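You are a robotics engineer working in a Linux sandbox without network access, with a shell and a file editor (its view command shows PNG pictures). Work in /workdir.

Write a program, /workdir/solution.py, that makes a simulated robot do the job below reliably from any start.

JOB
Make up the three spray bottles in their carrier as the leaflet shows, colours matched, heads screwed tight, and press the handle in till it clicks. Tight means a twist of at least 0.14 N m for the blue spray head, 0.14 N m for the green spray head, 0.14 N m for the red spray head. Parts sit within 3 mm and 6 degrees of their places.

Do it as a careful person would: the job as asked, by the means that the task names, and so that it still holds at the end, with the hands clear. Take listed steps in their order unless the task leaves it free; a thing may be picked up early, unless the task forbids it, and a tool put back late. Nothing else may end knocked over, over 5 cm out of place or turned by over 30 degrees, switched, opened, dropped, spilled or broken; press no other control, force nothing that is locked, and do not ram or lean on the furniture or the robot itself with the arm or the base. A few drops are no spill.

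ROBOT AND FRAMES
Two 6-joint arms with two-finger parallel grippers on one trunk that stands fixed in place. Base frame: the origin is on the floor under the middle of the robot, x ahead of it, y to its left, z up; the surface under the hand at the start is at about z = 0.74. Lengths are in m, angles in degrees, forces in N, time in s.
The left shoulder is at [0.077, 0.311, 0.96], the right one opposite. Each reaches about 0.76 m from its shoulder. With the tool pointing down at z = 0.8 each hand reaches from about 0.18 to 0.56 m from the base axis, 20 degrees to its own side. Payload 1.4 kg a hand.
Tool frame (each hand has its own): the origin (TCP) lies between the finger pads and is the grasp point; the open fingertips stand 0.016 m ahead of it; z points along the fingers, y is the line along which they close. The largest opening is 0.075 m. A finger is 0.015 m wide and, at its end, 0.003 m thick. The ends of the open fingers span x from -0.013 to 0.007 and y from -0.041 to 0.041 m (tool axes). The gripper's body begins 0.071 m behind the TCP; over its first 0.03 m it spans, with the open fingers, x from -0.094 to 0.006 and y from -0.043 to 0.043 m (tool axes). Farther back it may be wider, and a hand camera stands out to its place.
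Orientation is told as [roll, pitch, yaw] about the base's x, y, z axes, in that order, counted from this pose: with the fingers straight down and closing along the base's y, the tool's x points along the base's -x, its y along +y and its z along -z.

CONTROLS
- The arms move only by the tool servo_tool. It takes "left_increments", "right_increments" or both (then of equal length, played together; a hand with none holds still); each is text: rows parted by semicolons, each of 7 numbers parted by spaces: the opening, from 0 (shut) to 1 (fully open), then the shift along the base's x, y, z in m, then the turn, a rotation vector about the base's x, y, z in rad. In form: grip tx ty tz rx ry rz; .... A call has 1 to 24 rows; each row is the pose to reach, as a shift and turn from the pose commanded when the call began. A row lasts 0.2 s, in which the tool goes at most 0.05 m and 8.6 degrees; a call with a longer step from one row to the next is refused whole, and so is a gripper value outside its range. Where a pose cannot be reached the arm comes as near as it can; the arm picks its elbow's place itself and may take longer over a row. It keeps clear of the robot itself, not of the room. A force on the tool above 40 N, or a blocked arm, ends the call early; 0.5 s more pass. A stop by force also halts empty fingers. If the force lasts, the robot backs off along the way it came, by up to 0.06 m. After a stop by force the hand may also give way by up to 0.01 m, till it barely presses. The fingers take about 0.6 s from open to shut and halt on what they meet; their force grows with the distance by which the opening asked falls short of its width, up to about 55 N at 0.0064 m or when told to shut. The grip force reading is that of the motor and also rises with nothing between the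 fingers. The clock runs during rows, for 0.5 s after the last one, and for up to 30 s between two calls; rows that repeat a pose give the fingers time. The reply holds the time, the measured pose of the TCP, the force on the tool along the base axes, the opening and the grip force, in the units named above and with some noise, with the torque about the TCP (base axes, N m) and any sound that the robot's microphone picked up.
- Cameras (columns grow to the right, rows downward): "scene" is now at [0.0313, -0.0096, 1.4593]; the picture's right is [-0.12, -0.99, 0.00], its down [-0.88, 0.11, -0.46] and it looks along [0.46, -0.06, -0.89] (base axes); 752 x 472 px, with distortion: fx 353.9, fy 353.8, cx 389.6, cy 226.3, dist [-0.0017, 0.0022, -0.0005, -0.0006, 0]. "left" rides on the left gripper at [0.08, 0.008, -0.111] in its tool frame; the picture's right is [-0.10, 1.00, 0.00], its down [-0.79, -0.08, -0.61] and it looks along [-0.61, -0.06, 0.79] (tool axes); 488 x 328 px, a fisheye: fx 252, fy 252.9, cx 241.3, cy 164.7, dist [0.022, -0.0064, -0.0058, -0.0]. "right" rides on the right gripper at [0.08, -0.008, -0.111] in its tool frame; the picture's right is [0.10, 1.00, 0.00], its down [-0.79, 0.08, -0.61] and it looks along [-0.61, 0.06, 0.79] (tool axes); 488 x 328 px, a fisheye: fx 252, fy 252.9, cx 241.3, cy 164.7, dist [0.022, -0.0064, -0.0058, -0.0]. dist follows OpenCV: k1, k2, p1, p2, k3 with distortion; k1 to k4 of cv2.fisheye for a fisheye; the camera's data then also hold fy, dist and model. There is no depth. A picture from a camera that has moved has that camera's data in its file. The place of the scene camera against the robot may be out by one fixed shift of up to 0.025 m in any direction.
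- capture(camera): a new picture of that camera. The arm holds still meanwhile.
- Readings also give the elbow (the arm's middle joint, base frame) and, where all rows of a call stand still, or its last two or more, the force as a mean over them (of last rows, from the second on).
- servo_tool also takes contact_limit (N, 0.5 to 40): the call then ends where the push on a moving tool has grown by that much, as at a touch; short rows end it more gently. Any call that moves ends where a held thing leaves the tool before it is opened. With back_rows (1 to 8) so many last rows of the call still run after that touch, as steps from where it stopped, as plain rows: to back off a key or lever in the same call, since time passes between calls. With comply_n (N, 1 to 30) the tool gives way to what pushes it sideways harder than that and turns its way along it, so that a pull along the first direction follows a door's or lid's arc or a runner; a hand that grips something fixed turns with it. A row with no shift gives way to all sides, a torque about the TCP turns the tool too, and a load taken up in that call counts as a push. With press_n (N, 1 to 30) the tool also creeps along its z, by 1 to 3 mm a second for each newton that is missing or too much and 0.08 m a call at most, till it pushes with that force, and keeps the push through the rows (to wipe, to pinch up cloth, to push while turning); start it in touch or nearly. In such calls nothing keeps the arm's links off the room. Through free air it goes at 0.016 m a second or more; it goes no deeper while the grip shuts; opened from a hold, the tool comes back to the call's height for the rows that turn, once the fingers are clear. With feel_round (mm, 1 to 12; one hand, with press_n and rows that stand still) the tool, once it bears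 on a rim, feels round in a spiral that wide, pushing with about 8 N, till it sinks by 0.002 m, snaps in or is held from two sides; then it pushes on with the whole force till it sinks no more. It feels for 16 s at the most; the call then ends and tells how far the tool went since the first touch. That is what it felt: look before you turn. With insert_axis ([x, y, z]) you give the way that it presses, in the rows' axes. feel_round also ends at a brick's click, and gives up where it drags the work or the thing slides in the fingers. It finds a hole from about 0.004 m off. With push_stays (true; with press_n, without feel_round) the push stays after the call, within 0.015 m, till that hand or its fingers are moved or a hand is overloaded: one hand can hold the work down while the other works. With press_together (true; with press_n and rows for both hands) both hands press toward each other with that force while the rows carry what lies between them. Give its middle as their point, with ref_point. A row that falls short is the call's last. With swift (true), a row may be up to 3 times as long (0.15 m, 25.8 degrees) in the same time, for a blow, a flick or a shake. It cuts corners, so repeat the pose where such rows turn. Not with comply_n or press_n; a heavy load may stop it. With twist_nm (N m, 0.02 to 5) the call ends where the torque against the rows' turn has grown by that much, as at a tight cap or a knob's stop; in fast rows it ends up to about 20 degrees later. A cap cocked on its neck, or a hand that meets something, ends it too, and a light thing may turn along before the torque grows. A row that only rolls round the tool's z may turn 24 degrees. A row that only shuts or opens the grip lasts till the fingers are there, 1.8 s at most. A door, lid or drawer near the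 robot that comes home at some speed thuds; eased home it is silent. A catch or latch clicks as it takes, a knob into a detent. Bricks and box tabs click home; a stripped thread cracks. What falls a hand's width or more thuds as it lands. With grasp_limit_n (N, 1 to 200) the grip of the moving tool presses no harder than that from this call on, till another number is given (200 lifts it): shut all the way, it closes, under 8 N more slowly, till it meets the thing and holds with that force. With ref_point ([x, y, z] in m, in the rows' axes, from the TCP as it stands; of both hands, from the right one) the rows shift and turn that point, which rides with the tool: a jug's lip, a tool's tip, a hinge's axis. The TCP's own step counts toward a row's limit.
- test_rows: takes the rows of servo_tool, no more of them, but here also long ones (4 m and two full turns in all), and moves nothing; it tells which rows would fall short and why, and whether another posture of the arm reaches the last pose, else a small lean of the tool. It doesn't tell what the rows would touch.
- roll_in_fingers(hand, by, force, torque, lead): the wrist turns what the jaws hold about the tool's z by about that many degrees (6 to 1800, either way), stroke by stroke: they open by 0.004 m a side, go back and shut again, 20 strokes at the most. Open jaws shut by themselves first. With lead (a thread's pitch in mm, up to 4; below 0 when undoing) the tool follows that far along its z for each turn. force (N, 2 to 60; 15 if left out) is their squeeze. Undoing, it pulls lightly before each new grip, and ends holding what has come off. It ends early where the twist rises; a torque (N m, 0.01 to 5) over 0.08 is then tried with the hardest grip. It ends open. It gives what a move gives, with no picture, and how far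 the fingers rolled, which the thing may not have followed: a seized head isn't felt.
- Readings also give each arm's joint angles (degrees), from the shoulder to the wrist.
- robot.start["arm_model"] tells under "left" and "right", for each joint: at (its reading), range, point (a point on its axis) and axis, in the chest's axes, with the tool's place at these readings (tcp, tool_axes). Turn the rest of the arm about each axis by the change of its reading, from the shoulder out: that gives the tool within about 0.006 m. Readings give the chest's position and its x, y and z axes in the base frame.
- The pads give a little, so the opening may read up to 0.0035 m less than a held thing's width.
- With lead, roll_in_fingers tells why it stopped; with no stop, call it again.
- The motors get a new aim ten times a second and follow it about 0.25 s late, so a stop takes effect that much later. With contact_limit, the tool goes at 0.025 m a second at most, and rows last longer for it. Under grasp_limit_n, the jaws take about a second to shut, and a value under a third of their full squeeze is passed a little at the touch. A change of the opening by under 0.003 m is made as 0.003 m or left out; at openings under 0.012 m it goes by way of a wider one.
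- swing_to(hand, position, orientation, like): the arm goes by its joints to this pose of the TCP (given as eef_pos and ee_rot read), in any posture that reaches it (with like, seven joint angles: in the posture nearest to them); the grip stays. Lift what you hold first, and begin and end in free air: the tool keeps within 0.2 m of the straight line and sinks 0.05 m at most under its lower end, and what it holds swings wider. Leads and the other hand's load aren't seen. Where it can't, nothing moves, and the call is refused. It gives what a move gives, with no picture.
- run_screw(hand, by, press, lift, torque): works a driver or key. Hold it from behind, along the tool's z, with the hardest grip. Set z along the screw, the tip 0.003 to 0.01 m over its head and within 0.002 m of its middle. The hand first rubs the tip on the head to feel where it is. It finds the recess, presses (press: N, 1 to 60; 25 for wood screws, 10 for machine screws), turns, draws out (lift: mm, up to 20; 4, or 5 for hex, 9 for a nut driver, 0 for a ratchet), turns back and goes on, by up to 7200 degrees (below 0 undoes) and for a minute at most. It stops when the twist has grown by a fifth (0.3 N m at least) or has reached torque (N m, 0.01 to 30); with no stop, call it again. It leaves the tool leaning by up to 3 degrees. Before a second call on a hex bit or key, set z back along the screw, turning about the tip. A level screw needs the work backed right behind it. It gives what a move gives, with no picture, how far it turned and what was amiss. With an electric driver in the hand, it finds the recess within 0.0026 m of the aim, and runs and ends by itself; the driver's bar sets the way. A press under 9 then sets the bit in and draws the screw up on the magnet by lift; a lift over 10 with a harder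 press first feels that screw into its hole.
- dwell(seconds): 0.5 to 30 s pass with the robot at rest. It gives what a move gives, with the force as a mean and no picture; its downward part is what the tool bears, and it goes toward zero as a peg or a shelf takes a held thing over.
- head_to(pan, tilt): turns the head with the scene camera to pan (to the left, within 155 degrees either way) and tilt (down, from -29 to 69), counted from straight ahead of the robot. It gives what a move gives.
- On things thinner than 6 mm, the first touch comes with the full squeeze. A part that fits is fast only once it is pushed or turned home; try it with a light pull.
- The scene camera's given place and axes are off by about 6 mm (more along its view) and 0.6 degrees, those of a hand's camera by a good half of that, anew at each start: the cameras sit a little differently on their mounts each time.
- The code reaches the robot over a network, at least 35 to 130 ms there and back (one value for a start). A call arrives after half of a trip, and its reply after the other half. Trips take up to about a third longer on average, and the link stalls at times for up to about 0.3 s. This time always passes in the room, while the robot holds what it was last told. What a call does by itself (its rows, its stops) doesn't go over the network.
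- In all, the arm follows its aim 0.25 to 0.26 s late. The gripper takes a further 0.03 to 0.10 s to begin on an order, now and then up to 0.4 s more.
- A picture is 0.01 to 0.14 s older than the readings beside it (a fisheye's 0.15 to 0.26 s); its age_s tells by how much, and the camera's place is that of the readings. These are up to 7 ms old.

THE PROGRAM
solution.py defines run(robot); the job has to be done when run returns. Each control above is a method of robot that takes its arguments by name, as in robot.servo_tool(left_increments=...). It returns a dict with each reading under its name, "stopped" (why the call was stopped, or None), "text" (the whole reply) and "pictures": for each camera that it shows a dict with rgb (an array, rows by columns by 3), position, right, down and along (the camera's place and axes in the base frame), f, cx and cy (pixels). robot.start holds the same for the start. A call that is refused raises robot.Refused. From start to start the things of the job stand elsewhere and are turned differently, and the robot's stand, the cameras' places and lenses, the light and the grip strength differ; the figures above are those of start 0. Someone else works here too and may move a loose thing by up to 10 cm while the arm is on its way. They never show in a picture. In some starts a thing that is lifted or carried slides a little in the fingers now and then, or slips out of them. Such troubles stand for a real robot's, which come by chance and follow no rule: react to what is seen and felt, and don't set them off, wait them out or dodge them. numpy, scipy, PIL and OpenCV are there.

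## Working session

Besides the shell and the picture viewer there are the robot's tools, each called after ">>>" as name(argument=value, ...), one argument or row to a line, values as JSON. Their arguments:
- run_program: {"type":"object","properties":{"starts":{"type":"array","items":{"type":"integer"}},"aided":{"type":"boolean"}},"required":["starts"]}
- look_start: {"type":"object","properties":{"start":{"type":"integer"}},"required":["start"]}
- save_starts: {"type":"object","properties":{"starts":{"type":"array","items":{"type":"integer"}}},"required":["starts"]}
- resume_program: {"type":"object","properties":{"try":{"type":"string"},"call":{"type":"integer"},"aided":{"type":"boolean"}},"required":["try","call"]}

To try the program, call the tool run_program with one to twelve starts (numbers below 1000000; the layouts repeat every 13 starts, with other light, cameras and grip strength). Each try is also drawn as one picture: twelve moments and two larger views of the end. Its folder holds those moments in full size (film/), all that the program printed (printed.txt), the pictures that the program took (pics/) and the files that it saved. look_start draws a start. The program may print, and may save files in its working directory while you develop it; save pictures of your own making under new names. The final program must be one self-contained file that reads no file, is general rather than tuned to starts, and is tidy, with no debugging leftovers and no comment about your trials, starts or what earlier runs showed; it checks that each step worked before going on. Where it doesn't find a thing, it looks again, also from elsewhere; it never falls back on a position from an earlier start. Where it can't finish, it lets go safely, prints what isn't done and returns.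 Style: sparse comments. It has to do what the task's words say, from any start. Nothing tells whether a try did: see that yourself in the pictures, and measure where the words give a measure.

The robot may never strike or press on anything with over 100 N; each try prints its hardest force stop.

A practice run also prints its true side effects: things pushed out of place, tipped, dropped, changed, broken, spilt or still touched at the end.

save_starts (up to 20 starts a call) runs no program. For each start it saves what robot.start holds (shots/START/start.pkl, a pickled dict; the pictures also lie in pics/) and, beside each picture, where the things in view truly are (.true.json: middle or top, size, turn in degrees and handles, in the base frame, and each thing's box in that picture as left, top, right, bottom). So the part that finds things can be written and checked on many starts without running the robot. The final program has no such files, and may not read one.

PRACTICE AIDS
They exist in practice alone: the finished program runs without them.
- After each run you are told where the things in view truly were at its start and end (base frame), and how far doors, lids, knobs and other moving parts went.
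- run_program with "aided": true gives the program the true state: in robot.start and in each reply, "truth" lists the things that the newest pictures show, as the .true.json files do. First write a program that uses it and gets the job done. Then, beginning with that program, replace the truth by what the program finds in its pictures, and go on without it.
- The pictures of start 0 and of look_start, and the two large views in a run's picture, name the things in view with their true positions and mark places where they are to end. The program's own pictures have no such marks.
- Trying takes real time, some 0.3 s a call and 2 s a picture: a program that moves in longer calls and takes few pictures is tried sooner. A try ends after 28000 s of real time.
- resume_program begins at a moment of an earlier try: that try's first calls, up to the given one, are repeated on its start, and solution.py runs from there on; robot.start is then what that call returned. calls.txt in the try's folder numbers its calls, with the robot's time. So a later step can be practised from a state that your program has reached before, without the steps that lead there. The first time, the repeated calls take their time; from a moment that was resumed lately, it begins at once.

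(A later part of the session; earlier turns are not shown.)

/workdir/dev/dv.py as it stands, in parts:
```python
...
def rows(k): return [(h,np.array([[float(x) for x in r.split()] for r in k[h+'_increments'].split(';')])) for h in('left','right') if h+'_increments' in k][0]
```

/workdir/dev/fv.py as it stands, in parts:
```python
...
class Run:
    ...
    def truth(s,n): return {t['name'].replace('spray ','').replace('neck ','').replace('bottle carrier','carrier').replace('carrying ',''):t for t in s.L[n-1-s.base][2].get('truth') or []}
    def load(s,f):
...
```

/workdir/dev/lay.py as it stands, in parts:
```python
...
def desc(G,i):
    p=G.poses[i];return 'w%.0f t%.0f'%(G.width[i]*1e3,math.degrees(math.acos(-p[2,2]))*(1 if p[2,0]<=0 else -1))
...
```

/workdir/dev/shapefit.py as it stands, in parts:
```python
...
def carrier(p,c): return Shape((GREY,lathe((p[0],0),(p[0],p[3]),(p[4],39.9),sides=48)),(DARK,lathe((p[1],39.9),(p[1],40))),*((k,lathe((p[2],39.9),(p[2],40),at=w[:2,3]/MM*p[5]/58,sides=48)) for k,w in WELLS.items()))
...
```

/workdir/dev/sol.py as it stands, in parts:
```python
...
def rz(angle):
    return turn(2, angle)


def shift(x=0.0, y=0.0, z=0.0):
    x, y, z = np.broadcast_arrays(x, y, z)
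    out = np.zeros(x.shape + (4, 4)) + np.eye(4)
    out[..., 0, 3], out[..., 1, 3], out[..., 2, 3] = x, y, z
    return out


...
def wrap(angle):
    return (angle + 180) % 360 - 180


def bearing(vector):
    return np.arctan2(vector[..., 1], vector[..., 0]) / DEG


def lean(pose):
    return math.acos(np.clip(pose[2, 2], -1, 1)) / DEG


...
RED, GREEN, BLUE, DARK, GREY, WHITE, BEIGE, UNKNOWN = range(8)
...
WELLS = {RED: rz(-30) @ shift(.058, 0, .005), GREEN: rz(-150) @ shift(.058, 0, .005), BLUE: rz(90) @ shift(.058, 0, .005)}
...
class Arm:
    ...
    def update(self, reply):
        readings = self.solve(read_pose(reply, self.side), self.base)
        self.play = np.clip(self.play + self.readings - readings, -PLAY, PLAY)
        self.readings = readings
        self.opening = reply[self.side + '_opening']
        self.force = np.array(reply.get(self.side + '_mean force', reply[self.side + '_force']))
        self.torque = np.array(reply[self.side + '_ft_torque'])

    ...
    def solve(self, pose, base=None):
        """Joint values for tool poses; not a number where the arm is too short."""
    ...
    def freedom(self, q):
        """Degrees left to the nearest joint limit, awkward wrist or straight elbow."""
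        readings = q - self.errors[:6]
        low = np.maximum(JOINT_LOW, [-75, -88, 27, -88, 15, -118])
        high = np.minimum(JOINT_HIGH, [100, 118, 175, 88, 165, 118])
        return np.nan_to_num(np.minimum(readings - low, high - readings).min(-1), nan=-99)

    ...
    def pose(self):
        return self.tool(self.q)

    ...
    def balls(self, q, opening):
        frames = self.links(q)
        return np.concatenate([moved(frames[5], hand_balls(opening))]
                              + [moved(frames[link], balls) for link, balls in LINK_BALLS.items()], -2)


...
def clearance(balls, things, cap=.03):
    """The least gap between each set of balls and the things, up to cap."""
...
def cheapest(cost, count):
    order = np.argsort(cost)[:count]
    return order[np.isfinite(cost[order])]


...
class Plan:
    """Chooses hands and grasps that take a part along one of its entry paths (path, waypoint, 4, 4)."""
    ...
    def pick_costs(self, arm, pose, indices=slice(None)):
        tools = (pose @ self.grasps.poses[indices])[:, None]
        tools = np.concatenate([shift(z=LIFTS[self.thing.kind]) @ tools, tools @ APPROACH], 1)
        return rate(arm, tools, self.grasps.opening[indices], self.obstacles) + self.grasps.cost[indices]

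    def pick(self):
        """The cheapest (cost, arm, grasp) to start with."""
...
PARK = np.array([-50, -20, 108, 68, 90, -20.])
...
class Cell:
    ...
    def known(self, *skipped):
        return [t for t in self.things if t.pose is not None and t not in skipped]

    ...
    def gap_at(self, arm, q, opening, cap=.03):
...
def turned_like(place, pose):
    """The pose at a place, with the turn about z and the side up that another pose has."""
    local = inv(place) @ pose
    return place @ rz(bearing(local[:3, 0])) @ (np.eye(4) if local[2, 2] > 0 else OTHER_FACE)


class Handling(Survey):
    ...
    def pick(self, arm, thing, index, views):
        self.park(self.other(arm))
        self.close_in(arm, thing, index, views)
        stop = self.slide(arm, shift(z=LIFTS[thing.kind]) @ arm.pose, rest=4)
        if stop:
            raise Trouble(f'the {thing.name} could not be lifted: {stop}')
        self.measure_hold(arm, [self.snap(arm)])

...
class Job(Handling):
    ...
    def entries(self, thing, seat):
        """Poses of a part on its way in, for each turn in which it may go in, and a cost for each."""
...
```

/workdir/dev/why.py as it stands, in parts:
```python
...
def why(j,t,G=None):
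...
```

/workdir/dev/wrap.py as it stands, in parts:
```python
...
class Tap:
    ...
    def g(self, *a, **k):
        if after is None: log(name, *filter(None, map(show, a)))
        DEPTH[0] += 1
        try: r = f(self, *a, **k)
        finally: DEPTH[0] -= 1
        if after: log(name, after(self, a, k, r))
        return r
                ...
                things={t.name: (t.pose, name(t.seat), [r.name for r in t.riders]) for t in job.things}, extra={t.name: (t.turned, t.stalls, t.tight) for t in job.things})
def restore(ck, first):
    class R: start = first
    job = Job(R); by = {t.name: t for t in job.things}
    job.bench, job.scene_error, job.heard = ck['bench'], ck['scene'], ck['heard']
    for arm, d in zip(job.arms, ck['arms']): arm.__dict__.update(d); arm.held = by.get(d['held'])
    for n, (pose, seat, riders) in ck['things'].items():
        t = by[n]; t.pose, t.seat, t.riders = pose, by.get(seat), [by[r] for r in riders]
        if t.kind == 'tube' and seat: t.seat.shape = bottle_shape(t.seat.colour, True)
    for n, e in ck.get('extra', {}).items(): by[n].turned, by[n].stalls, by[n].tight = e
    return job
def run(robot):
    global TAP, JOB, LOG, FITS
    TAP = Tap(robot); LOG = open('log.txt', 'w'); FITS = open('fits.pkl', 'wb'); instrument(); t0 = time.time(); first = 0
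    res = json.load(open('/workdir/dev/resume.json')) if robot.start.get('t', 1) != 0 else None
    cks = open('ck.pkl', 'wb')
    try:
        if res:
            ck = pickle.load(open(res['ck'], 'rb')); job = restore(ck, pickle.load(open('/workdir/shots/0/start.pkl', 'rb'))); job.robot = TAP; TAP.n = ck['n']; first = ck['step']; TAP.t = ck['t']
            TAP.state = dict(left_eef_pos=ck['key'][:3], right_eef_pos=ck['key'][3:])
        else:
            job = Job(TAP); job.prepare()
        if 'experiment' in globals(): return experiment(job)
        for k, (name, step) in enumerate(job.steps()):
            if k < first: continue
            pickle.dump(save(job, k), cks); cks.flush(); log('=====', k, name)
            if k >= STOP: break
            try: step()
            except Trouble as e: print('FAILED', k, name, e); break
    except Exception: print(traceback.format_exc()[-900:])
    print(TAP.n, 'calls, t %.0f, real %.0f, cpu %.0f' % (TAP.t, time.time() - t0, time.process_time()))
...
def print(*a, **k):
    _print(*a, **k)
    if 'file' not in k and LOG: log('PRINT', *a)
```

View /workdir/runs/032_start0/film.png

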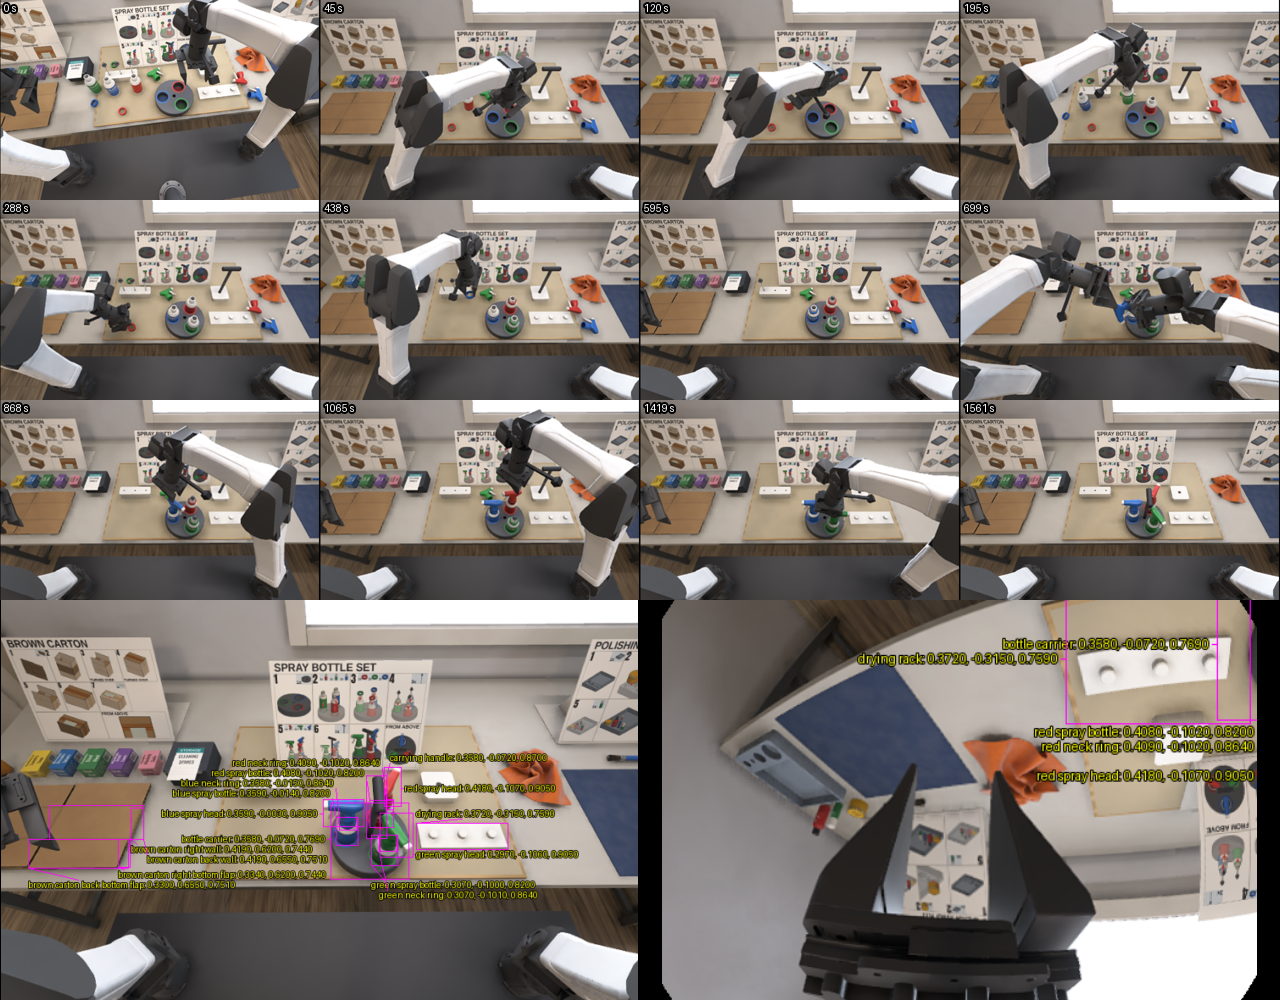

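```bash
cd /workdir
echo == 3; sed -n '/===== 9/,$p' runs/032_start3/log.txt | grep -vE ' slide ' | cut -c1-170 | tail -42; echo == 6;  sed -n '/===== 1/,$p' runs/032_start6/log.txt | cut -c1-170 | head -16; echo == 12; sed -n '/===== 9/,$p' runs/032_start12/log.txt | cut -c1-170 | head -32
```

```text
== 3
 454  888.3  ===== 10 screw
 454  888.3  screw red head
 457  897.1    fit confirm red head 0.73/138 [ 1.  -2.1 -0.6  0.   0.2  0.7]
 459  902.1   close_in (L,red head) w33 t15 open 32.7
 461  908.6   stroke (L,-80,6) False {}
 461  908.6   let_go L
 466  919.9    fit confirm red head 0.77/158 [ 0.7 -0.7  0.1  0.5 -0.1 -1.2]
 470  927.5   close_in (L,red head) w24 t40 open 24.6
 473  937.2   stroke (L,-140,6) False {}
 473  937.2   let_go L
 478  950.2    fit confirm red head 0.88/117 [ 0.3 -1.5  0.9  0.1  0.1 -0. ]
 482  957.6   close_in (R,red head) w24 t50 open 24.6
 485  965.7   stroke (R,-100,6) False {}
 485  965.7   let_go R
 490  978.3    fit confirm red head 0.67/131 [ 1.1 -1.2  0.1  0.3  0.1  0.1]
 493  984.5   close_in (L,red head) w24 t30 open 24.6
 495  990.9   stroke (L,-80,6) False {}
 495  990.9   let_go L
 501 1005.6    fit confirm red head 0.79/126 [ 0.1 -1.   1.   0.1 -0.1  0.3]
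 503 1010.5   close_in (R,red head) w33 t30 open 32.9
 506 1018.9   stroke (R,-111,6) False {}
 506 1018.9   let_go R
 508 1022.1   PRINT Trying again: the right arm has no free way.
 508 1022.1   recover
 510 1023.8    refresh
 510 1023.8   PRINT Trying again: the right arm has no free way.
 510 1023.8   recover
 512 1025.7    refresh
 512 1025.7   PRINT Trying again: the right arm has no free way.
 512 1025.7   recover
 514 1027.5    refresh
 514 1027.5   PRINT Trying again: the right arm has no free way.
 514 1027.5   recover
 516 1029.4    refresh
 516 1029.4   PRINT Trying again: the right arm has no free way.
 516 1029.4   recover
 518 1031.2    refresh
 518 1031.2   PRINT Trying again: the right arm has no free way.
 518 1031.2   recover
 520 1033.0    refresh
 520 1033.0  PRINT FAILED 10 screw the right arm has no free way
 520 1033.0  PRINT 520 calls, t 1033, real 1162, cpu 37
== 6
  97  170.2  ===== 1 blue bottle
  97  170.2  fit_in blue bottle carrier
  97  170.2   refresh
 100  179.6   locate blue bottle
 102  183.8    look L [-13.  14.  10.]
 104  188.7    look L [ -6. -11.  18.]
 104  188.7    fit locate blue bottle 0.57/366 [-3.7 -0.  -2.6 -0.1 -0.  -2.8]
 104  188.7    fit locate blue bottle 0.57/368 [ 1.3 -1.7 -0.5  0.4  0.5  1.2]
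 104  188.7    fit locate blue bottle 0.11/294 [ 3.8 -7.2 -4.  -0.1  0.1  0.5]
 104  188.7    fit locate blue bottle 0.10/292 [ 5.7 -8.9 -5.4  0.2  0.1 -0.1]
 104  188.7    fit locate red ring 0.73/107 [-6.9  1.  -2.6  8.6  7.2 -0. ]
 104  188.7    fit locate green ring 0.69/69 [-6.2 -0.9 -1.   6.4  7.5 -0. ]
 104  188.7    fit locate blue ring 0.96/84 [-5.6 -1.5 -1.2 -0.5  2.6 -0. ]
 104  188.7    fit locate dip tube 1 0.88/122 [ 5.3  2.5 -3.2  1.   0.  -0.2]
 104  188.7    fit locate dip tube 2 0.84/98 [ 5.9  2.9 -3.1  0.3 -0.3 -0.4]
 104  188.7    fit locate dip tube 3 0.19/6 [ 1.2  5.1  0.   0.  -0.  -0.2]
== 12
 389  723.5  ===== 9 blue head
 389  723.5  fit_in blue head blue bottle
 389  723.5   refresh
 392  731.5   locate blue head
 394  736.4    look R [-4. -9. 14.]
 396  741.6    look R [-15.  14.   9.]
 396  741.6    fit locate blue head 0.90/313 [-11.    1.3  -0.1  -0.5  -0.5   0.8]
 396  741.6    fit locate blue head 0.90/313 [-0.1  0.3 -0.1 -0.2 -0.8 -0.4]
 396  741.6    fit locate blue head 0.53/336 [-0.1 -0.1 -1.5  5.1 -4.8  0.4]
 396  741.6    fit locate blue head 0.34/346 [ 1.4 -5.   9.1  1.9  3.   1.3]
 396  741.6    fit locate red head 0.74/127 [-16.3   4.9   3.9   1.8   2.2   1.1]
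 396  741.6    fit locate green head 0.92/286 [-12.9   4.4   0.8  -2.1   3.7  -0.4]
 396  741.6   pick (4.44,R,269) w33 t-45
 396  741.6   pick R blue head 269 ()
 398  745.6     fit confirm blue head 0.74/451 [-0.8  1.3 -0.2 -0.3  0.1  0.1]
 399  748.7     slide R miss [ 0.9 -1.2  3.4 -0.  -0.2 -0.4] F [-0.8  0.2  1.2] CL
 400  749.8     slide R miss [-1.   0.5 -1.1  0.   0.1 -0.1] F [-0.1 -0.3  1.7] 
 401  751.0     slide R miss [ 0.6 -0.6 -0.4 -0.1 -0.1 -0. ] F [ 0.  -0.3 -0.8] 
 402  752.8    close_in (R,blue head) w33 t-45 open 32.8
 403  755.3    slide R miss [ 0.4  0.8 -0.3  0.   0.  -0. ] F [ 0.4 -0.5 -1.4]  part [ 0.4  0.8 -0.3]
 404  755.3    fit measure_hold blue head 0.51/135 [-0.   0.5  0.8  1.2 -1.4 -1.1]
 404  755.3    fit measure_hold blue head 0.47/141 [-1.8 -2.1  8.5  1.8  2.8  1.3]
 404  755.3    fit measure_hold blue head 0.51/135 [  3.2   0.1  -3.8  -8.  -15.8  -6.7]
 404  755.3    fit measure_hold blue head 0.45/140 [-8.4  0.8 11.8 11.4 18.8  7. ]
 404  755.3    fit measure_hold blue head 0.10/160 [-0.7  2.  -5.3 -0.8  0.6  1.4]
 404  755.3   PRINT Trying again: there is no way on for the blue head.
 404  755.3   recover
 406  757.2    refresh
 408  760.7   PRINT Trying again: there is no way on for the blue head.
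 408  760.7   recover
 410  762.5    refresh
 411  762.5   PRINT Trying again: there is no way on for the blue head.
```

```bash
cd /workdir; echo == 7; sed -n '/===== 9/,$p' runs/032_start7/log.txt | cut -c1-190 | head -60; cat dev/q3.py dev/why.py dev/why2.py dev/fv.py dev/ev.py
```

```text
== 7
 374  701.9  ===== 9 red head
 374  701.9  fit_in red head red bottle
 374  701.9   refresh
 377  710.2   locate red head
 379  713.4    look R [-16.   3.  15.]
 381  717.4    look R [ 0. 20.  9.]
 381  717.4    fit locate red head 0.91/262 [ -5.6 -10.3   9.8  -2.5   2.3  -0.5]
 381  717.4    fit locate red head 0.91/262 [ 1.2 -0.2 -0.7 -0.1 -0.3 -0. ]
 381  717.4    fit locate red head 0.53/250 [ 0.9 -1.4 -0.1 -1.4 -0.3 -2.7]
 381  717.4    fit locate red head 0.52/260 [ 0.4  0.1 -0.9 -0.3 -0.3  0.2]
 381  717.4    fit locate green head 0.76/183 [-6.7 -9.8  8.9 -1.3  3.5 -0.1]
 381  717.4    fit locate blue head 0.69/63 [-2.3  2.3  0.8 -0.2  0.1  1.9]
 381  717.4    fit locate handle 0.85/335 [ 3.2 -2.8  0.5 -0.8  0.   0.9]
 381  717.4   pick (6.2,R,134) w33 t135
 381  717.4   pick R red head 134 ()
 383  723.3     fit confirm red head 0.90/367 [-0.8 -0.4  0.1  0.1  0.2 -0. ]
 384  726.5     slide R miss [ 1.  -0.9  0.3 -0.1 -0.1  0.2] F [-0.9  0.6  0.1] CL
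 385  727.6     slide R miss [-0.1  0.1 -0.8  0.   0.   0. ] F [ 0.5 -0.2 -0.6] 
 386  729.4    close_in (R,red head) w33 t135 open 33.3
 387  731.7    slide R miss [-0.9  0.2  0.8  0.2  0.5 -0.1] F [ 0.2  0.1 -0.9]  part [-0.9  0.3  0.9]
 388  731.7    fit measure_hold red head 0.71/65 [-0.8  0.4  0.5 -0.3 -0.1  0.4]
 388  731.7   hand_over R 18
 389  734.5    !! servo_tool {'stopped': 'stopped in row 5 (right hand): the held thing left the tool; the commanded pose is now the measured one', 'stopped in row 5 (right hand)': 'the held
 389  734.5   PRINT Trying again: the right arm stopped on its way: stopped in row 5 (right hand): the held thing left the tool; the commanded pose is now the measured one.
 389  734.5   recover
 391  735.5    refresh
 393  738.0   refresh
 394  738.0   locate red head
 394  738.0    search red head
 396  742.7     look R [-12.   6.  11.]
 398  745.9     look R [-16.   4.   3.]
 400  749.6     look R [-7.  2. 15.]
 402  753.2     look R [-26.  -1.  13.]
 404  757.3    look R [-11.  11.   7.]
 406  762.6    look R [ -5. -11.  18.]
 406  762.6    fit locate red head 0.85/309 [ 2.5  0.1 -1.1  0.9 -0.7  0.6]
 406  762.6    fit locate red head 0.86/309 [ 0.7 -0.3 -0.2 -0.1 -0.2 -0.3]
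 406  762.6    fit locate red head 0.86/309 [ 0.7 -0.2 -0.2 -0.4 -0.1 -0.7]
 406  762.6    fit locate red head 0.62/260 [ 1.1  2.2  0.3 -2.9  2.4 -4.7]
 406  762.6    fit locate green head 0.76/168 [ 0.2  7.2 -1.3 -1.9 -3.6  2.5]
 406  762.6    fit locate blue head 0.78/114 [ 0.8 -1.5  2.4  1.2 -1.  -0.2]
 406  762.6    fit locate handle 0.73/239 [-0.6 -0.8  0.7  0.4 -0.1 -1.5]
 406  762.6   pick (inf,L,0)
 406  762.6   PRINT Trying again: the red head is out of reach.
 406  762.6   recover
 408  764.9    refresh
 410  768.9   refresh
 411  768.9   locate red head
 413  772.3    look R [-13.   1.  18.]
 415  777.6    look R [ 5. 11. 18.]
 415  777.6    fit locate red head 0.90/326 [-0.3 -0.4  0.9 -0.4  0.6 -0.5]
 415  777.6    fit locate red head 0.90/326 [ 0.5 -0.4  0.3 -1.1  0.1 -0.4]
 415  777.6    fit locate red head 0.90/326 [ 0.7 -0.4  0.2 -1.1  0.2 -0.4]
 415  777.6    fit locate red head 0.60/307 [-0.2 -1.1  1.1  3.2 -0.5  1.5]
 415  777.6    fit locate green head 0.91/281 [ 0.2 -1.5  0.6 -0.   1.  -0.3]
 415  777.6    fit locate blue head 0.86/150 [ 0.6  1.1 -0.6  0.8 -0.8 -0.5]
 415  777.6    fit locate handle 0.72/214 [-0.8  0.9 -0.1 -0.4  0.2  1.3]
 415  777.6   pick (inf,L,0)
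 415  777.6   PRINT Trying again: the red head is out of reach.
 415  777.6   recover
from dv import *
import glob
for run in sys.argv[1:]:
    st,L=calls(run);last={}
    for n,(name,k,r) in enumerate(L):
        for t in r.get('truth') or []:
            if 'tube' in t['name'] or 'yaw' not in t: continue
            c=np.array(t['centre']);p=last.get(t['name'])
            if p is not None and norm(c-p[0])>.008:
                print(run,t['name'],'calls',p[1],n+1,p[0],c,'yaw',p[2],t['yaw'])
                for m in range(p[1]-1,n+1):
                    rr=L[m][2]
                    if 't' in rr and n-p[1]<8: print('   ',m+1,L[m][0],rr['t'],np.array(rr['left_eef_pos'])-p[0],np.array(rr['right_eef_pos'])-p[0],rr['left_opening'],rr['right_opening'])
            last[t['name']]=(c,n+1,t['yaw'])
from lay import *
def why(j,t,G=None):
    G=G or GRASPS[t.kind];obs=j.resting(t)
    print(t.name,t.centre,'yaw',round(bearing(t.pose[:3,0])),'bench',apply(inv(j.bench),t.centre)[0],[round(norm((t.centre-a.base)[:2]),3) for a in j.arms])
    for a in j.arms:
        tools=t.pose@G.poses;tools=np.concatenate([(shift(z=LIFTS[t.kind])@tools)[:,None],tools[:,None]@APPROACH],1)
        q=a.solve(tools);fr=a.freedom(q).min(1);ok=np.flatnonzero(fr>-5)
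        if not len(ok): print(' ',a.side,'unreach');continue
        B=a.balls(q[ok],G.opening[ok][:,None])
        gaps=np.array([clearance(B,[o],.02).min(1) for o in obs])
        g=gaps.min(0);best=-99
        for k in np.argsort(-g):
            if fr[ok[k]]>best+1 :
                best=fr[ok[k]];T=tools[ok[k],1];print('  ',a.side,'gap %.1f'%(g[k]*1e3),obs[gaps[:,k].argmin()].name,'free %.0f'%best,desc(G,ok[k]),'z',T[:3,2].round(2),'y',T[:3,1].round(2),q[ok[k],1].round())
                if best>6: break
if __name__=='__main__':
  for s,n in [(0,'green ring'),(1,'green head'),(3,'green ring'),(4,'blue head'),(4,'handle'),(7,'red head'),(9,'blue head'),(10,'blue ring'),(10,'red head')]:
    j=layout(s);t=[t for t in j.things if t.name==n][0]
    for b in j.bottles.values(): b.pose=seat_pose(b,j.carrier)
    if t.kind!='ring':
        for b in j.tubes+list(j.rings.values()): b.pose=None
    if t.kind=='handle':
        for b in j.heads.values(): b.pose=None
    print(s,end=' ');why(j,t)
from why import *
import sol
rng=np.random.default_rng(0)
U=lambda a,b:rng.uniform(a,b)
def ring():
    for _ in range(1500):
        t=U(-70,70);r=U(-20,20)
        yield rz(U(0,360))@shift(0,.0165,.005)@rx(r)@shift(z=-.005)@rim_pinch(2.5+abs(r)/8,t),7,5,0
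def head():
    for _ in range(1500):
        yield rz(U(0,360))@pinch(0,U(7,11),U(-180,180),U(5,11)),33,5,0
        yield rz(U(0,360))@pinch(0,29,U(-180,180),U(3,11)),26,7,0
        f=rng.choice([-90,90])
        yield shift(.045,0,.055)@rx(f)@pinch(0,0,U(-180,180),U(6,12)),17,6,0
        yield shift(-.024,0,.0545)@ry(-8)@rx(f)@pinch(0,0,U(-180,180),U(6,12)),19,7,0
        yield shift(0,0,.0328)@rx(f)@pinch(0,0,U(-180,180),U(0,10)),66,4.5,0
def handle():
    for _ in range(3000):
        yield rz(U(0,360))@pinch(0,U(100,190),U(45,135),U(0,8)),14,8,0
        yield rz(rng.choice([0,180]))@shift(z=.21)@rx(U(-90,90))@pinch(U(-25,25),0,U(-90,90),U(0,8)),21,8,0
G={'ring':Grasps(ring_shape(0),ring(),False),'head':Grasps(head_shape(0),head(),False),'handle':Grasps(HANDLE,handle(),False)}
print({k:len(g.poses) for k,g in G.items()})
for s,n in [(0,'green ring'),(1,'green head'),(3,'green ring'),(4,'blue head'),(4,'handle'),(7,'red head'),(9,'blue head'),(10,'blue ring'),(10,'red head')]:
    j=layout(s);t=[t for t in j.things if t.name==n][0]
    for b in j.bottles.values(): b.pose=seat_pose(b,j.carrier)
    if t.kind!='ring':
        for b in j.tubes+list(j.rings.values()): b.pose=None
    if t.kind=='handle':
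        for b in j.heads.values(): b.pose=None
    j.arms=j.arms[:1] if t.kind=='ring' else j.arms[1:]
    print(s,end=' ');why(j,t,G[t.kind])
from dv import *
import sol
class Run:
    def __init__(s,run):
        s.st,s.L=calls(run);f=open(f'/workdir/runs/{run}/fits.pkl','rb');s.F=[]
        while True:
            try: s.F.append(pickle.load(f))
            except Exception: break
        try: s.base=pickle.load(open(f'/workdir/runs/{run}/ck.pkl','rb'))['n'] if s.st.get('t',1)!=0 else 0
        except Exception: s.base=0
    def picture(s,n):
        name,k,r=s.L[n-1-s.base];return pic(r['pictures'][k['camera']])
    def truth(s,n): return {t['name'].replace('spray ','').replace('neck ','').replace('bottle carrier','carrier').replace('carrying ',''):t for t in s.L[n-1-s.base][2].get('truth') or []}
    def load(s,f):
        class R: start=pickle.load(open('/workdir/shots/0/start.pkl','rb'))
        global J
        if 'J' not in globals(): J=Job(R)
        by={t.name:t for t in J.things};by['bench']=Thing('bench','fixture',BENCH)
        for t in J.things: t.pose=f['things'].get(t.name)
        for c,t in J.bottles.items(): t.shape=BS[c,t.name in f['tubed']]
        views=[View(s.picture(n),p,no,b) for n,p,no,b in f['views']]
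        G=[]
        for n,start,pose,sigma,anchor,score in f['guesses']:
            g=Guess(by[n],start,sigma,anchor);g.pose=pose;g.score=score;G.append(g)
        return G,views,J.known()
    def refit(s,f):
        G,V,T=s.load(f)
        for g in G: g.pose=g.start
        return fit(G,V,T,*f['args'][0],**f['args'][1]),V,T
def overlay(G,V,T,zoom=3,crop=480):
    others=[(t.shape,t.pose) for t in T if all(t is not g.thing for g in G)];out=[]
    for v in V:
        im=draw(v,[(g.thing.shape,g.pose) for g in G],others,zoom);c=v.pixels(apply(G[0].pose,G[0].thing.shape.centre))[0]*zoom
        c=np.clip(c,crop/2,np.array(im.shape[1::-1])-crop/2)
        out.append(cv2.getRectSubPix(im,(crop,crop),tuple(map(float,c))))
    return out
BS={(c,k):bottle_shape(c,k) for c in COLOURS for k in (False,True)}
if __name__=='__main__':
    R=Run(sys.argv[1]);ims=[];lab=[];zoom=float(os.environ.get('Z',2)) if (os:=__import__('os')) else 2
    for a in sys.argv[2:]:
        n,_,k=a.partition(':');c=[f for f in R.F if f['n']==int(n)]
        f=c[int(k)] if k else max([x for x in c if x['guesses'][0][0]==c[0]['guesses'][0][0]],key=lambda f:f['guesses'][0][5])
        o=overlay(*R.load(f),zoom=zoom,crop=400);ims+=o;lab+=['%s %s %.2f'%(a,f['who'],f['guesses'][0][5])]*len(o)
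    montage(ims,min(4,len(ims)),labels=lab)
"""estimated minus true place of each fitted thing; argv: run first last"""
from fv import *
np.set_printoptions(precision=1)
R=Run(sys.argv[1]);lo,hi=map(int,sys.argv[2:4]);pat=sys.argv[4] if len(sys.argv)>4 else ''
import re,os
SH={'bottle':np.array([0,0,.0665]),'ring':np.array([0,0,.0055]),'head':np.array([.0094,0,.034]),'handle':np.array([0,0,.1105]),'carrier':np.array([0,0,.02])}
def gauge():
    for f in R.F:
        if f['who'] in('locate',) or R.base:
            T=R.truth(f['n'])
            if 'carrier' in T: return shift(*(f['things']['carrier']-tpose(T['carrier']))[:3,3])
G=gauge();print('gauge',twist_of(G)/spread(1,1))
for f in R.F:
    if lo<=f['n']<=hi and re.search(pat,f['who']):
        T=R.truth(f['n']);out=[]
        gs=[(g.thing.name,g.pose,g.score) for g in R.refit(f)[0]] if os.environ.get('RE') else [(g[0],g[2],g[5]) for g in f['guesses']]
        for name,pose,score in gs:
            t=T.get(name)
            if t: out.append('%s %.2f %s lean %.1f/%.1f yaw %.0f/%.0f'%(name,score,(apply(inv(G)@pose,SH[name.split()[-1]])[0]-t['centre'])*1e3,lean(pose),t['tilt'],bearing(pose[:3,0]),wrap(t['yaw']+180*('head' in name))))
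        print(f['n'],R.L[f['views'][0][0]-1-R.base][1]['camera'][0],f['who'],' | '.join(out))
```

```bash
cd /workdir/dev; cat > st.py <<'E'
from fv import *
import re
from why import why, desc
W=open('/workdir/dev/wrap.py').read();exec(W[W.index('def restore('):W.index('def run(')])
def state(run,n):
    R=Run(run);f=open(f'/workdir/runs/{run}/ck.pkl','rb');ck=None
    while True:
        try: c=pickle.load(f)
        except Exception: break
        if c['n']<=n and ('trouble' not in c or c['n']==n): ck=c
    j=restore(ck,pickle.load(open('/workdir/shots/0/start.pkl','rb')));by={t.name:t for t in j.things}
    if ck['n']==n: return j,by,R
    for name,k,r in R.L[ck['n']-R.base:n-R.base]:
        if 't' in r:
            for a in j.arms: a.update(r)
    F=[x for x in R.F if x['n']<=n];last=F[-1]
    for k,p in last['things'].items(): by[k].pose=p
    for name in {g[0] for x in F if x['n']==last['n'] for g in x['guesses']}:
        by[name].pose=max((g for x in F if x['n']==last['n'] for g in x['guesses'] if g[0]==name),key=lambda g:g[5])[2]
    return j,by,R
E
cat > q11.py <<'E'
from st import *
j,by,R=state('032_start6',104);t=by['blue bottle']
for x in j.things:
    if x.pose is not None and x.kind not in('fixture',): print(x.name,x.centre,round(lean(x.pose)))
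print(j.bench[:3,3],[a.errors for a in j.arms])
P=Plan(j,t,*j.entries(t,j.carrier));print(len(P.entries),[P.placing[a].min() for a in j.arms],[P.pick_costs(a,t.pose).min() for a in j.arms]);why(j,t)
j,by,R=state('032_start7',406);t=by['red head']
P=Plan(j,t,*j.entries(t,j.bottles[RED]));print(len(P.entries),[P.placing[a].min() for a in j.arms],[P.pick_costs(a,t.pose).min() for a in j.arms]);why(j,t)
j,by,R=state('032_start12',396);t=by['blue head']
P=Plan(j,t,*j.entries(t,j.bottles[BLUE]));print(len(P.entries),[(P.placing[a].min(),np.isfinite(P.placing[a]).sum()) for a in j.arms],[P.pick_costs(a,t.pose).min() for a in j.arms]);print(P.pick())
G=P.grasps
for a in j.arms: print([(i,desc(G,i),round(P.placing[a][i],1)) for i in cheapest(P.placing[a],30)])
E
OMP_NUM_THREADS=1 python q11.py; python fv.py 032_start7 406; python q3.py 032_start1 | grep -A3 carrier | head -40
```

```text
carrier [ 0.41  -0.116  0.767] 0
red bottle [ 0.596 -0.094  0.816] 1
green bottle [ 0.468 -0.112  0.819] 0
blue bottle [0.45  0.11  0.813] 0
red head [ 0.4   -0.344  0.765] 100
green head [ 0.488 -0.479  0.762] 98
blue head [ 0.417 -0.488  0.766] 108
red ring [0.352 0.129 0.752] 11
green ring [0.376 0.061 0.753] 8
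blue ring [0.348 0.218 0.753] 2
dip tube 1 [0.579 0.064 0.819] 1
dip tube 2 [0.582 0.124 0.819] 0
dip tube 3 [0.579 0.186 0.823] 0
handle [ 0.555 -0.348  0.864] 0
[ 0.567 -0.129  0.749] [array([-0.189,  0.093, -0.188, -0.921, -0.323,  1.864,  0.001,  0.01 , -0.001,  0.001,  0.001, -0.004, -0.003,  0.006,  0.004]), array([-0.144, -0.347,  0.501, -3.416,  1.654, -1.394, -0.007,  0.011,  0.004,  0.002, -0.001,  0.007, -0.001, -0.   , -0.001])]
0 [np.float64(inf), np.float64(inf)] [np.float64(0.5731427668639872), np.float64(0.598900485516642)]
blue bottle [0.45  0.11  0.813] yaw -1 bench [-0.126  0.234  0.064] [np.float64(0.433), np.float64(0.566)]
   left gap 20.0 trunk free 43 w25 t50 z [ 0.75 -0.14 -0.64] y [0.19 0.98 0.01] [ 32.  14. 127.  -9. 106.  14.]
   right gap 20.0 trunk free 17 w25 t-60 z [ 0.81 -0.31 -0.5 ] y [-0.36 -0.93 -0.01] [  63.   67.   54.   47.  149. -103.]
36 [np.float64(0.060932281686264717), np.float64(0.2379185582845575)] [np.float64(inf), np.float64(inf)]
red head [ 0.435 -0.47   0.767] yaw -97 bench [-0.085 -0.252  0.018] [np.float64(0.857), np.float64(0.412)]
  left unreach
   right gap -0.3 handle stand free 55 w33 t-60 z [ 0.46 -0.2  -0.86] y [ 0.12  0.98 -0.16] [-21.  33. 116.   1.  91. -16.]
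36 [(np.float64(0.2927880149773616), np.int64(39)), (np.float64(0.09444143081693525), np.int64(58))] [np.float64(inf), np.float64(0.7104427894474021)]
(np.float64(4.435453413970716), <sol.Arm object at 0x7efc8498c4d0>, np.int64(269))
[(np.int64(18), 'w24 t80', np.float64(0.3)), (np.int64(17), 'w24 t70', np.float64(0.3)), (np.int64(19), 'w24 t90', np.float64(0.4)), (np.int64(16), 'w24 t60', np.float64(0.4)), (np.int64(20), 'w24 t100', np.float64(0.4)), (np.int64(75), 'w33 t60', np.float64(0.7)), (np.int64(76), 'w33 t75', np.float64(0.7)), (np.int64(58), 'w33 t60', np.float64(0.7)), (np.int64(59), 'w33 t75', np.float64(0.7)), (np.int64(335), 'w33 t60', np.float64(0.7)), (np.int64(336), 'w33 t75', np.float64(0.8)), (np.int64(42), 'w24 t80', np.float64(0.9)), (np.int64(41), 'w24 t70', np.float64(0.9)), (np.int64(43), 'w24 t90', np.float64(1.0)), (np.int64(40), 'w24 t60', np.float64(1.0)), (np.int64(44), 'w24 t100', np.float64(1.2)), (np.int64(223), 'w33 t75', np.float64(1.3)), (np.int64(206), 'w33 t75', np.float64(1.3)), (np.int64(189), 'w33 t75', np.float64(1.4)), (np.int64(98), 'w33 t90', np.float64(1.5)), (np.int64(93), 'w33 t90', np.float64(1.6)), (np.int64(88), 'w33 t90', np.float64(1.6)), (np.int64(83), 'w33 t90', np.float64(1.6)), (np.int64(77), 'w33 t90', np.float64(1.7)), (np.int64(60), 'w33 t90', np.float64(1.7)), (np.int64(337), 'w33 t90', np.float64(1.7)), (np.int64(320), 'w33 t90', np.float64(1.8)), (np.int64(314), 'w33 t90', np.float64(1.8)), (np.int64(309), 'w33 t90', np.float64(1.8)), (np.int64(304), 'w33 t90', np.float64(1.9))]
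[(np.int64(40), 'w24 t60', np.float64(0.1)), (np.int64(39), 'w24 t50', np.float64(0.1)), (np.int64(41), 'w24 t70', np.float64(0.1)), (np.int64(38), 'w24 t40', np.float64(0.1)), (np.int64(42), 'w24 t80', np.float64(0.3)), (np.int64(15), 'w24 t50', np.float64(0.5)), (np.int64(16), 'w24 t60', np.float64(0.5)), (np.int64(17), 'w24 t70', np.float64(0.5)), (np.int64(188), 'w33 t30', np.float64(0.5)), (np.int64(18), 'w24 t80', np.float64(0.5)), (np.int64(205), 'w33 t30', np.float64(0.5)), (np.int64(14), 'w24 t40', np.float64(0.5)), (np.int64(43), 'w24 t90', np.float64(0.6)), (np.int64(222), 'w33 t30', np.float64(0.7)), (np.int64(13), 'w24 t30', np.float64(0.7)), (np.int64(74), 'w33 t45', np.float64(0.8)), (np.int64(57), 'w33 t45', np.float64(0.8)), (np.int64(31), 'w24 t-30', np.float64(0.8)), (np.int64(334), 'w33 t45', np.float64(0.8)), (np.int64(75), 'w33 t60', np.float64(0.8)), (np.int64(19), 'w24 t90', np.float64(0.8)), (np.int64(58), 'w33 t60', np.float64(0.9)), (np.int64(335), 'w33 t60', np.float64(0.9)), (np.int64(73), 'w33 t30', np.float64(0.9)), (np.int64(56), 'w33 t30', np.float64(0.9)), (np.int64(333), 'w33 t30', np.float64(1.0)), (np.int64(6), 'w24 t-40', np.float64(1.0)), (np.int64(7), 'w24 t-30', np.float64(1.0)), (np.int64(5), 'w24 t-50', np.float64(1.1)), (np.int64(30), 'w24 t-40', np.float64(1.1))]
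032_start1 bottle carrier calls 513 514 [ 0.413 -0.015  0.769] [ 0.431 -0.001  0.769] yaw 11.0 25.0
    513 servo_tool 979.8 [ 0.032 -0.001  0.178] [-0.209 -0.471  0.272] 0.0394 0.0744
    514 servo_tool 984.1 [-0.213  0.498  0.274] [-0.209 -0.471  0.272] 0.0394 0.0744
032_start1 blue spray bottle calls 513 514 [0.402 0.043 0.82 ] [0.407 0.052 0.82 ] yaw -134.0 -121.0
```

View /workdir/v/a.png

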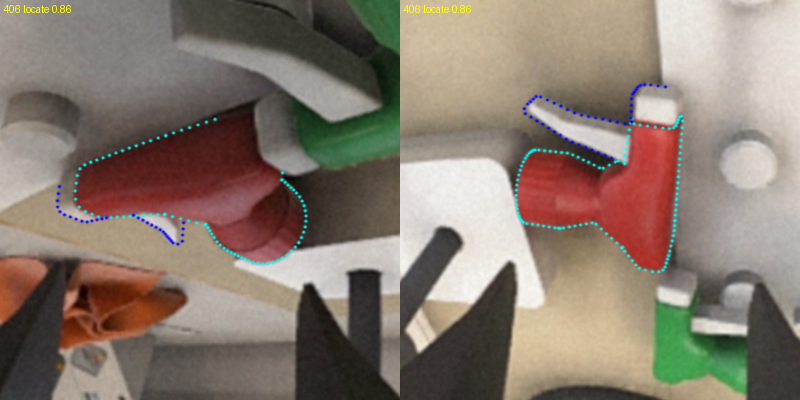

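```bash
cd /workdir/dev; awk '$1>=497 && $1<=520' ../runs/032_start1/log.txt | cut -c1-150; cat > q11.py <<'E'
from st import *
R=Run('032_start1')
for n in range(508,516):
    name,k,r=R.L[n-1]
    if name=='servo_tool':
        h,rw=rows(k);print(n,h,len(rw),r['left_eef_pos'],r['left_ee_rot'],r['left_force'],r['left_opening'])
        if n==514: print(rw[:8])
    T=R.truth(n)
    if 'red head' in T: print('   ',T['red head'],T['carrier']['centre'])
j,by,R=state('032_start3',508);a=j.arms[1];h=by['red head'];print(h.pose[:3,3],bearing(h.pose[:3,0]),R.truth(508).get('red head'))
h.pose=turned_like(j.carrier.pose@WELLS[RED]@shift(z=.117),rz(-33+180))
for back in (0,.01,.02,.04,.06):
    q=a.solve(a.pose@shift(z=-back));B=a.balls(q[None],a.opening)
    print(back,a.freedom(q),q.round(),sorted((round(float(clearance(B,[o])[0])*1e3,1),o.name) for o in j.known())[:3])
print(a.opening,a.jaws,j.gap_at(a,a.q[None],a.opening),j.gap_at(a,PARK[None],a.opening))
E
OMP_NUM_THREADS=1 python q11.py;  awk '$1>=500 && $1<=508' ../runs/032_start3/log.txt | cut -c1-150
```

```text
 498  954.6    refresh
 502  963.9    fit confirm red head 0.76/156 [ 2.9  1.3  0.9 -0.2  0.1 -0.2]
 503  967.1    slide L miss [-0.1  0.6  2.4  0.2  0.2  0. ] F [-0.1  0.   0.4] CL
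 504  968.3    slide L miss [-1.1  0.5 -3.9  0.2  0.2 -0. ] F [ 1.4 -1.2  0.6] 
 505  969.5    slide L miss [ 0.4 -0.5  2.7 -0.2 -0.2 -0. ] F [-1.6  1.8 -0.9] 
 506  970.7    slide L miss [-0.5  0.3 -1.3  0.1  0.2  0. ] F [ 1.9 -2.2  0.8] 
 507  972.3   close_in (L,red head) w24 t30 open 24.5
 510  975.4    !! servo_tool {'stopped': 'stopped in row 3 (left hand): the torque grew by the amount asked; the commanded pose is now the measured on
 511  976.6   stroke (L,-45,27) True {'twist_nm': 0.25}
 511  976.6   let_go L
 513  979.8    slide L miss [-6.3  8.6 -1.6  1.9  1.4  0. ] F [-0.1 -0.1 -0.8] 
 516  988.5    look R [-9. -9. 11.]
 518  992.3    look R [-17.   1.  -0.]
 518  992.3    fit inspect carrier 0.29/227 [13.5  7.5  4.9 -0.  -0.2  7. ] | red head 0.19/298 [ 1.3  5.   1.1 -3.1 -2.8  1.3]
 518  992.3   PRINT Trying again: the red head is not seen in its place.
 518  992.3   recover
 520  993.5    track_carrier
 520  993.5     fit track_carrier carrier 0.75/170 [ 6.8  1.1 -0.1 -0.   0.   4.1]
 520  993.5     fit track_carrier carrier 0.75/163 [ 6.6  1.2 -0.  -0.   0.  -5.9]
 520  993.5     fit track_carrier carrier 0.70/162 [ 6.6  1.1 -0.  -0.   0.  14.4]
 520  993.5     fit track_carrier carrier 0.71/153 [ -4.4   1.3  -0.1  -0.   -0.  -15.9]
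 520  993.5    refresh
508 left 2 [0.4708, -0.0304, 0.9226] [-0.8, -27.7, -8.3] [0.6, 1.6, 12.9] 0.0245
    {'name': 'red spray head', 'centre': [0.457, -0.032, 0.905], 'size': [0.084, 0.034, 0.068], 'yaw': -5.0, 'tilt': 0, 'foot_top_z': [0.871, 0.939]} [0.413, -0.015, 0.769]
509 left 2 [0.4679, -0.029, 0.9139] [0.1, -26.5, -9.0] [0.4, 0.2, 24.7] 0.0245
    {'name': 'red spray head', 'centre': [0.458, -0.032, 0.905], 'size': [0.084, 0.034, 0.068], 'yaw': -5.0, 'tilt': 0, 'foot_top_z': [0.871, 0.939]} [0.413, -0.015, 0.769]
510 left 15 [0.4735, -0.0317, 0.9238] [-0.6, -28.8, -9.5] [-3.2, 2.4, 9.1] 0.0245
    {'name': 'red spray head', 'centre': [0.458, -0.033, 0.905], 'size': [0.084, 0.034, 0.068], 'yaw': -6.0, 'tilt': 0, 'foot_top_z': [0.871, 0.939]} [0.413, -0.015, 0.769]
511 left 3 [0.4734, -0.031, 0.9257] [-0.6, -28.9, -9.5] [1.6, -1.3, 3.4] 0.0245
    {'name': 'red spray head', 'centre': [0.458, -0.033, 0.905], 'size': [0.084, 0.034, 0.068], 'yaw': -6.0, 'tilt': 0, 'foot_top_z': [0.871, 0.939]} [0.413, -0.015, 0.769]
512 left 2 [0.4669, -0.0251, 0.9223] [1.0, -27.0, -10.2] [0.2, -0.4, 0.9] 0.0394
    {'name': 'red spray head', 'centre': [0.457, -0.032, 0.905], 'size': [0.084, 0.034, 0.068], 'yaw': -6.0, 'tilt': 0, 'foot_top_z': [0.871, 0.939]} [0.413, -0.015, 0.769]
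513 left 7 [0.4451, -0.0164, 0.9473] [2.8, -25.2, -11.1] [-0.5, 0.2, 0.9] 0.0394
    {'name': 'red spray head', 'centre': [0.456, -0.028, 0.906], 'size': [0.084, 0.034, 0.068], 'yaw': -7.0, 'tilt': 2, 'foot_top_z': [0.871, 0.94]} [0.413, -0.015, 0.769]
514 left 18 [0.2001, 0.4827, 1.0427] [7.1, -22.7, 25.5] [0.6, 0.5, 1.2] 0.0394
[[0.533 0.007 0.02  0.004 0.002 0.012 0.009]
 [0.533 0.02  0.057 0.015 0.007 0.018 0.042]
 [0.533 0.028 0.095 0.025 0.011 0.024 0.075]
 [0.533 0.033 0.134 0.035 0.015 0.029 0.109]
 [0.533 0.034 0.173 0.045 0.019 0.034 0.143]
 [0.533 0.031 0.213 0.054 0.021 0.039 0.179]
 [0.533 0.024 0.252 0.062 0.024 0.044 0.215]
 [0.533 0.013 0.29  0.07  0.026 0.048 0.252]]
    {'name': 'red spray head', 'centre': [0.478, -0.007, 0.905], 'size': [0.084, 0.034, 0.068], 'yaw': 1.0, 'tilt': 0, 'foot_top_z': [0.871, 0.939]} [0.431, -0.001, 0.769]
515 right 19 [0.2002, 0.4821, 1.0428] [7.2, -22.7, 25.3] [-0.4, -0.2, 0.6] 0.0394
    {'name': 'red spray head', 'centre': [0.478, -0.007, 0.905], 'size': [0.084, 0.034, 0.068], 'yaw': 1.0, 'tilt': 0, 'foot_top_z': [0.871, 0.939]} [0.431, -0.001, 0.769]
[0.452 0.052 0.873] -102.17902069904655 {'name': 'red spray head', 'centre': [0.451, 0.063, 0.906], 'size': [0.084, 0.034, 0.068], 'yaw': -33.0, 'tilt': 0, 'foot_top_z': [0.872, 0.939]}
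0 3.0119916173073946 [ 49.  60.  30.  82. 119.  70.] [(4.8, 'red head'), (12.6, 'red bottle'), (12.9, 'dip tube 2')]
0.01 -1.7793134079310917 [ 50.  61.  25.  86. 119.  71.] [(4.7, 'red head'), (18.2, 'red bottle'), (18.9, 'dip tube 2')]
0.02 -99.0 [ 50.  nan  nan  nan 119.  71.] [(30.0, 'blue bottle'), (30.0, 'blue head'), (30.0, 'blue ring')]
0.04 -99.0 [ 52.  nan  nan  nan 119.  72.] [(30.0, 'blue bottle'), (30.0, 'blue head'), (30.0, 'blue ring')]
0.06 -99.0 [ 53.  nan  nan  nan 119.  74.] [(30.0, 'blue bottle'), (30.0, 'blue head'), (30.0, 'blue ring')]
0.044 0.075 [0.005] [0.03]
 501 1005.6    fit confirm red head 0.79/126 [ 0.1 -1.   1.   0.1 -0.1  0.3]
 502 1008.8    slide R miss [ 0.7  0.4 -1.4  0.2 -0.1 -0.1] F [-0.8 -0.7  0.4] CL
 503 1010.5   close_in (R,red head) w33 t30 open 32.9
 506 1018.9   stroke (R,-111,6) False {}
 506 1018.9   let_go R
 508 1022.1    slide R miss [-0.6  0.3  1.1 -0.4  0.3  0.1] F [-1.6 -2.5 -0.5] 
 508 1022.1   PRINT Trying again: the right arm has no free way.
 508 1022.1   recover
```

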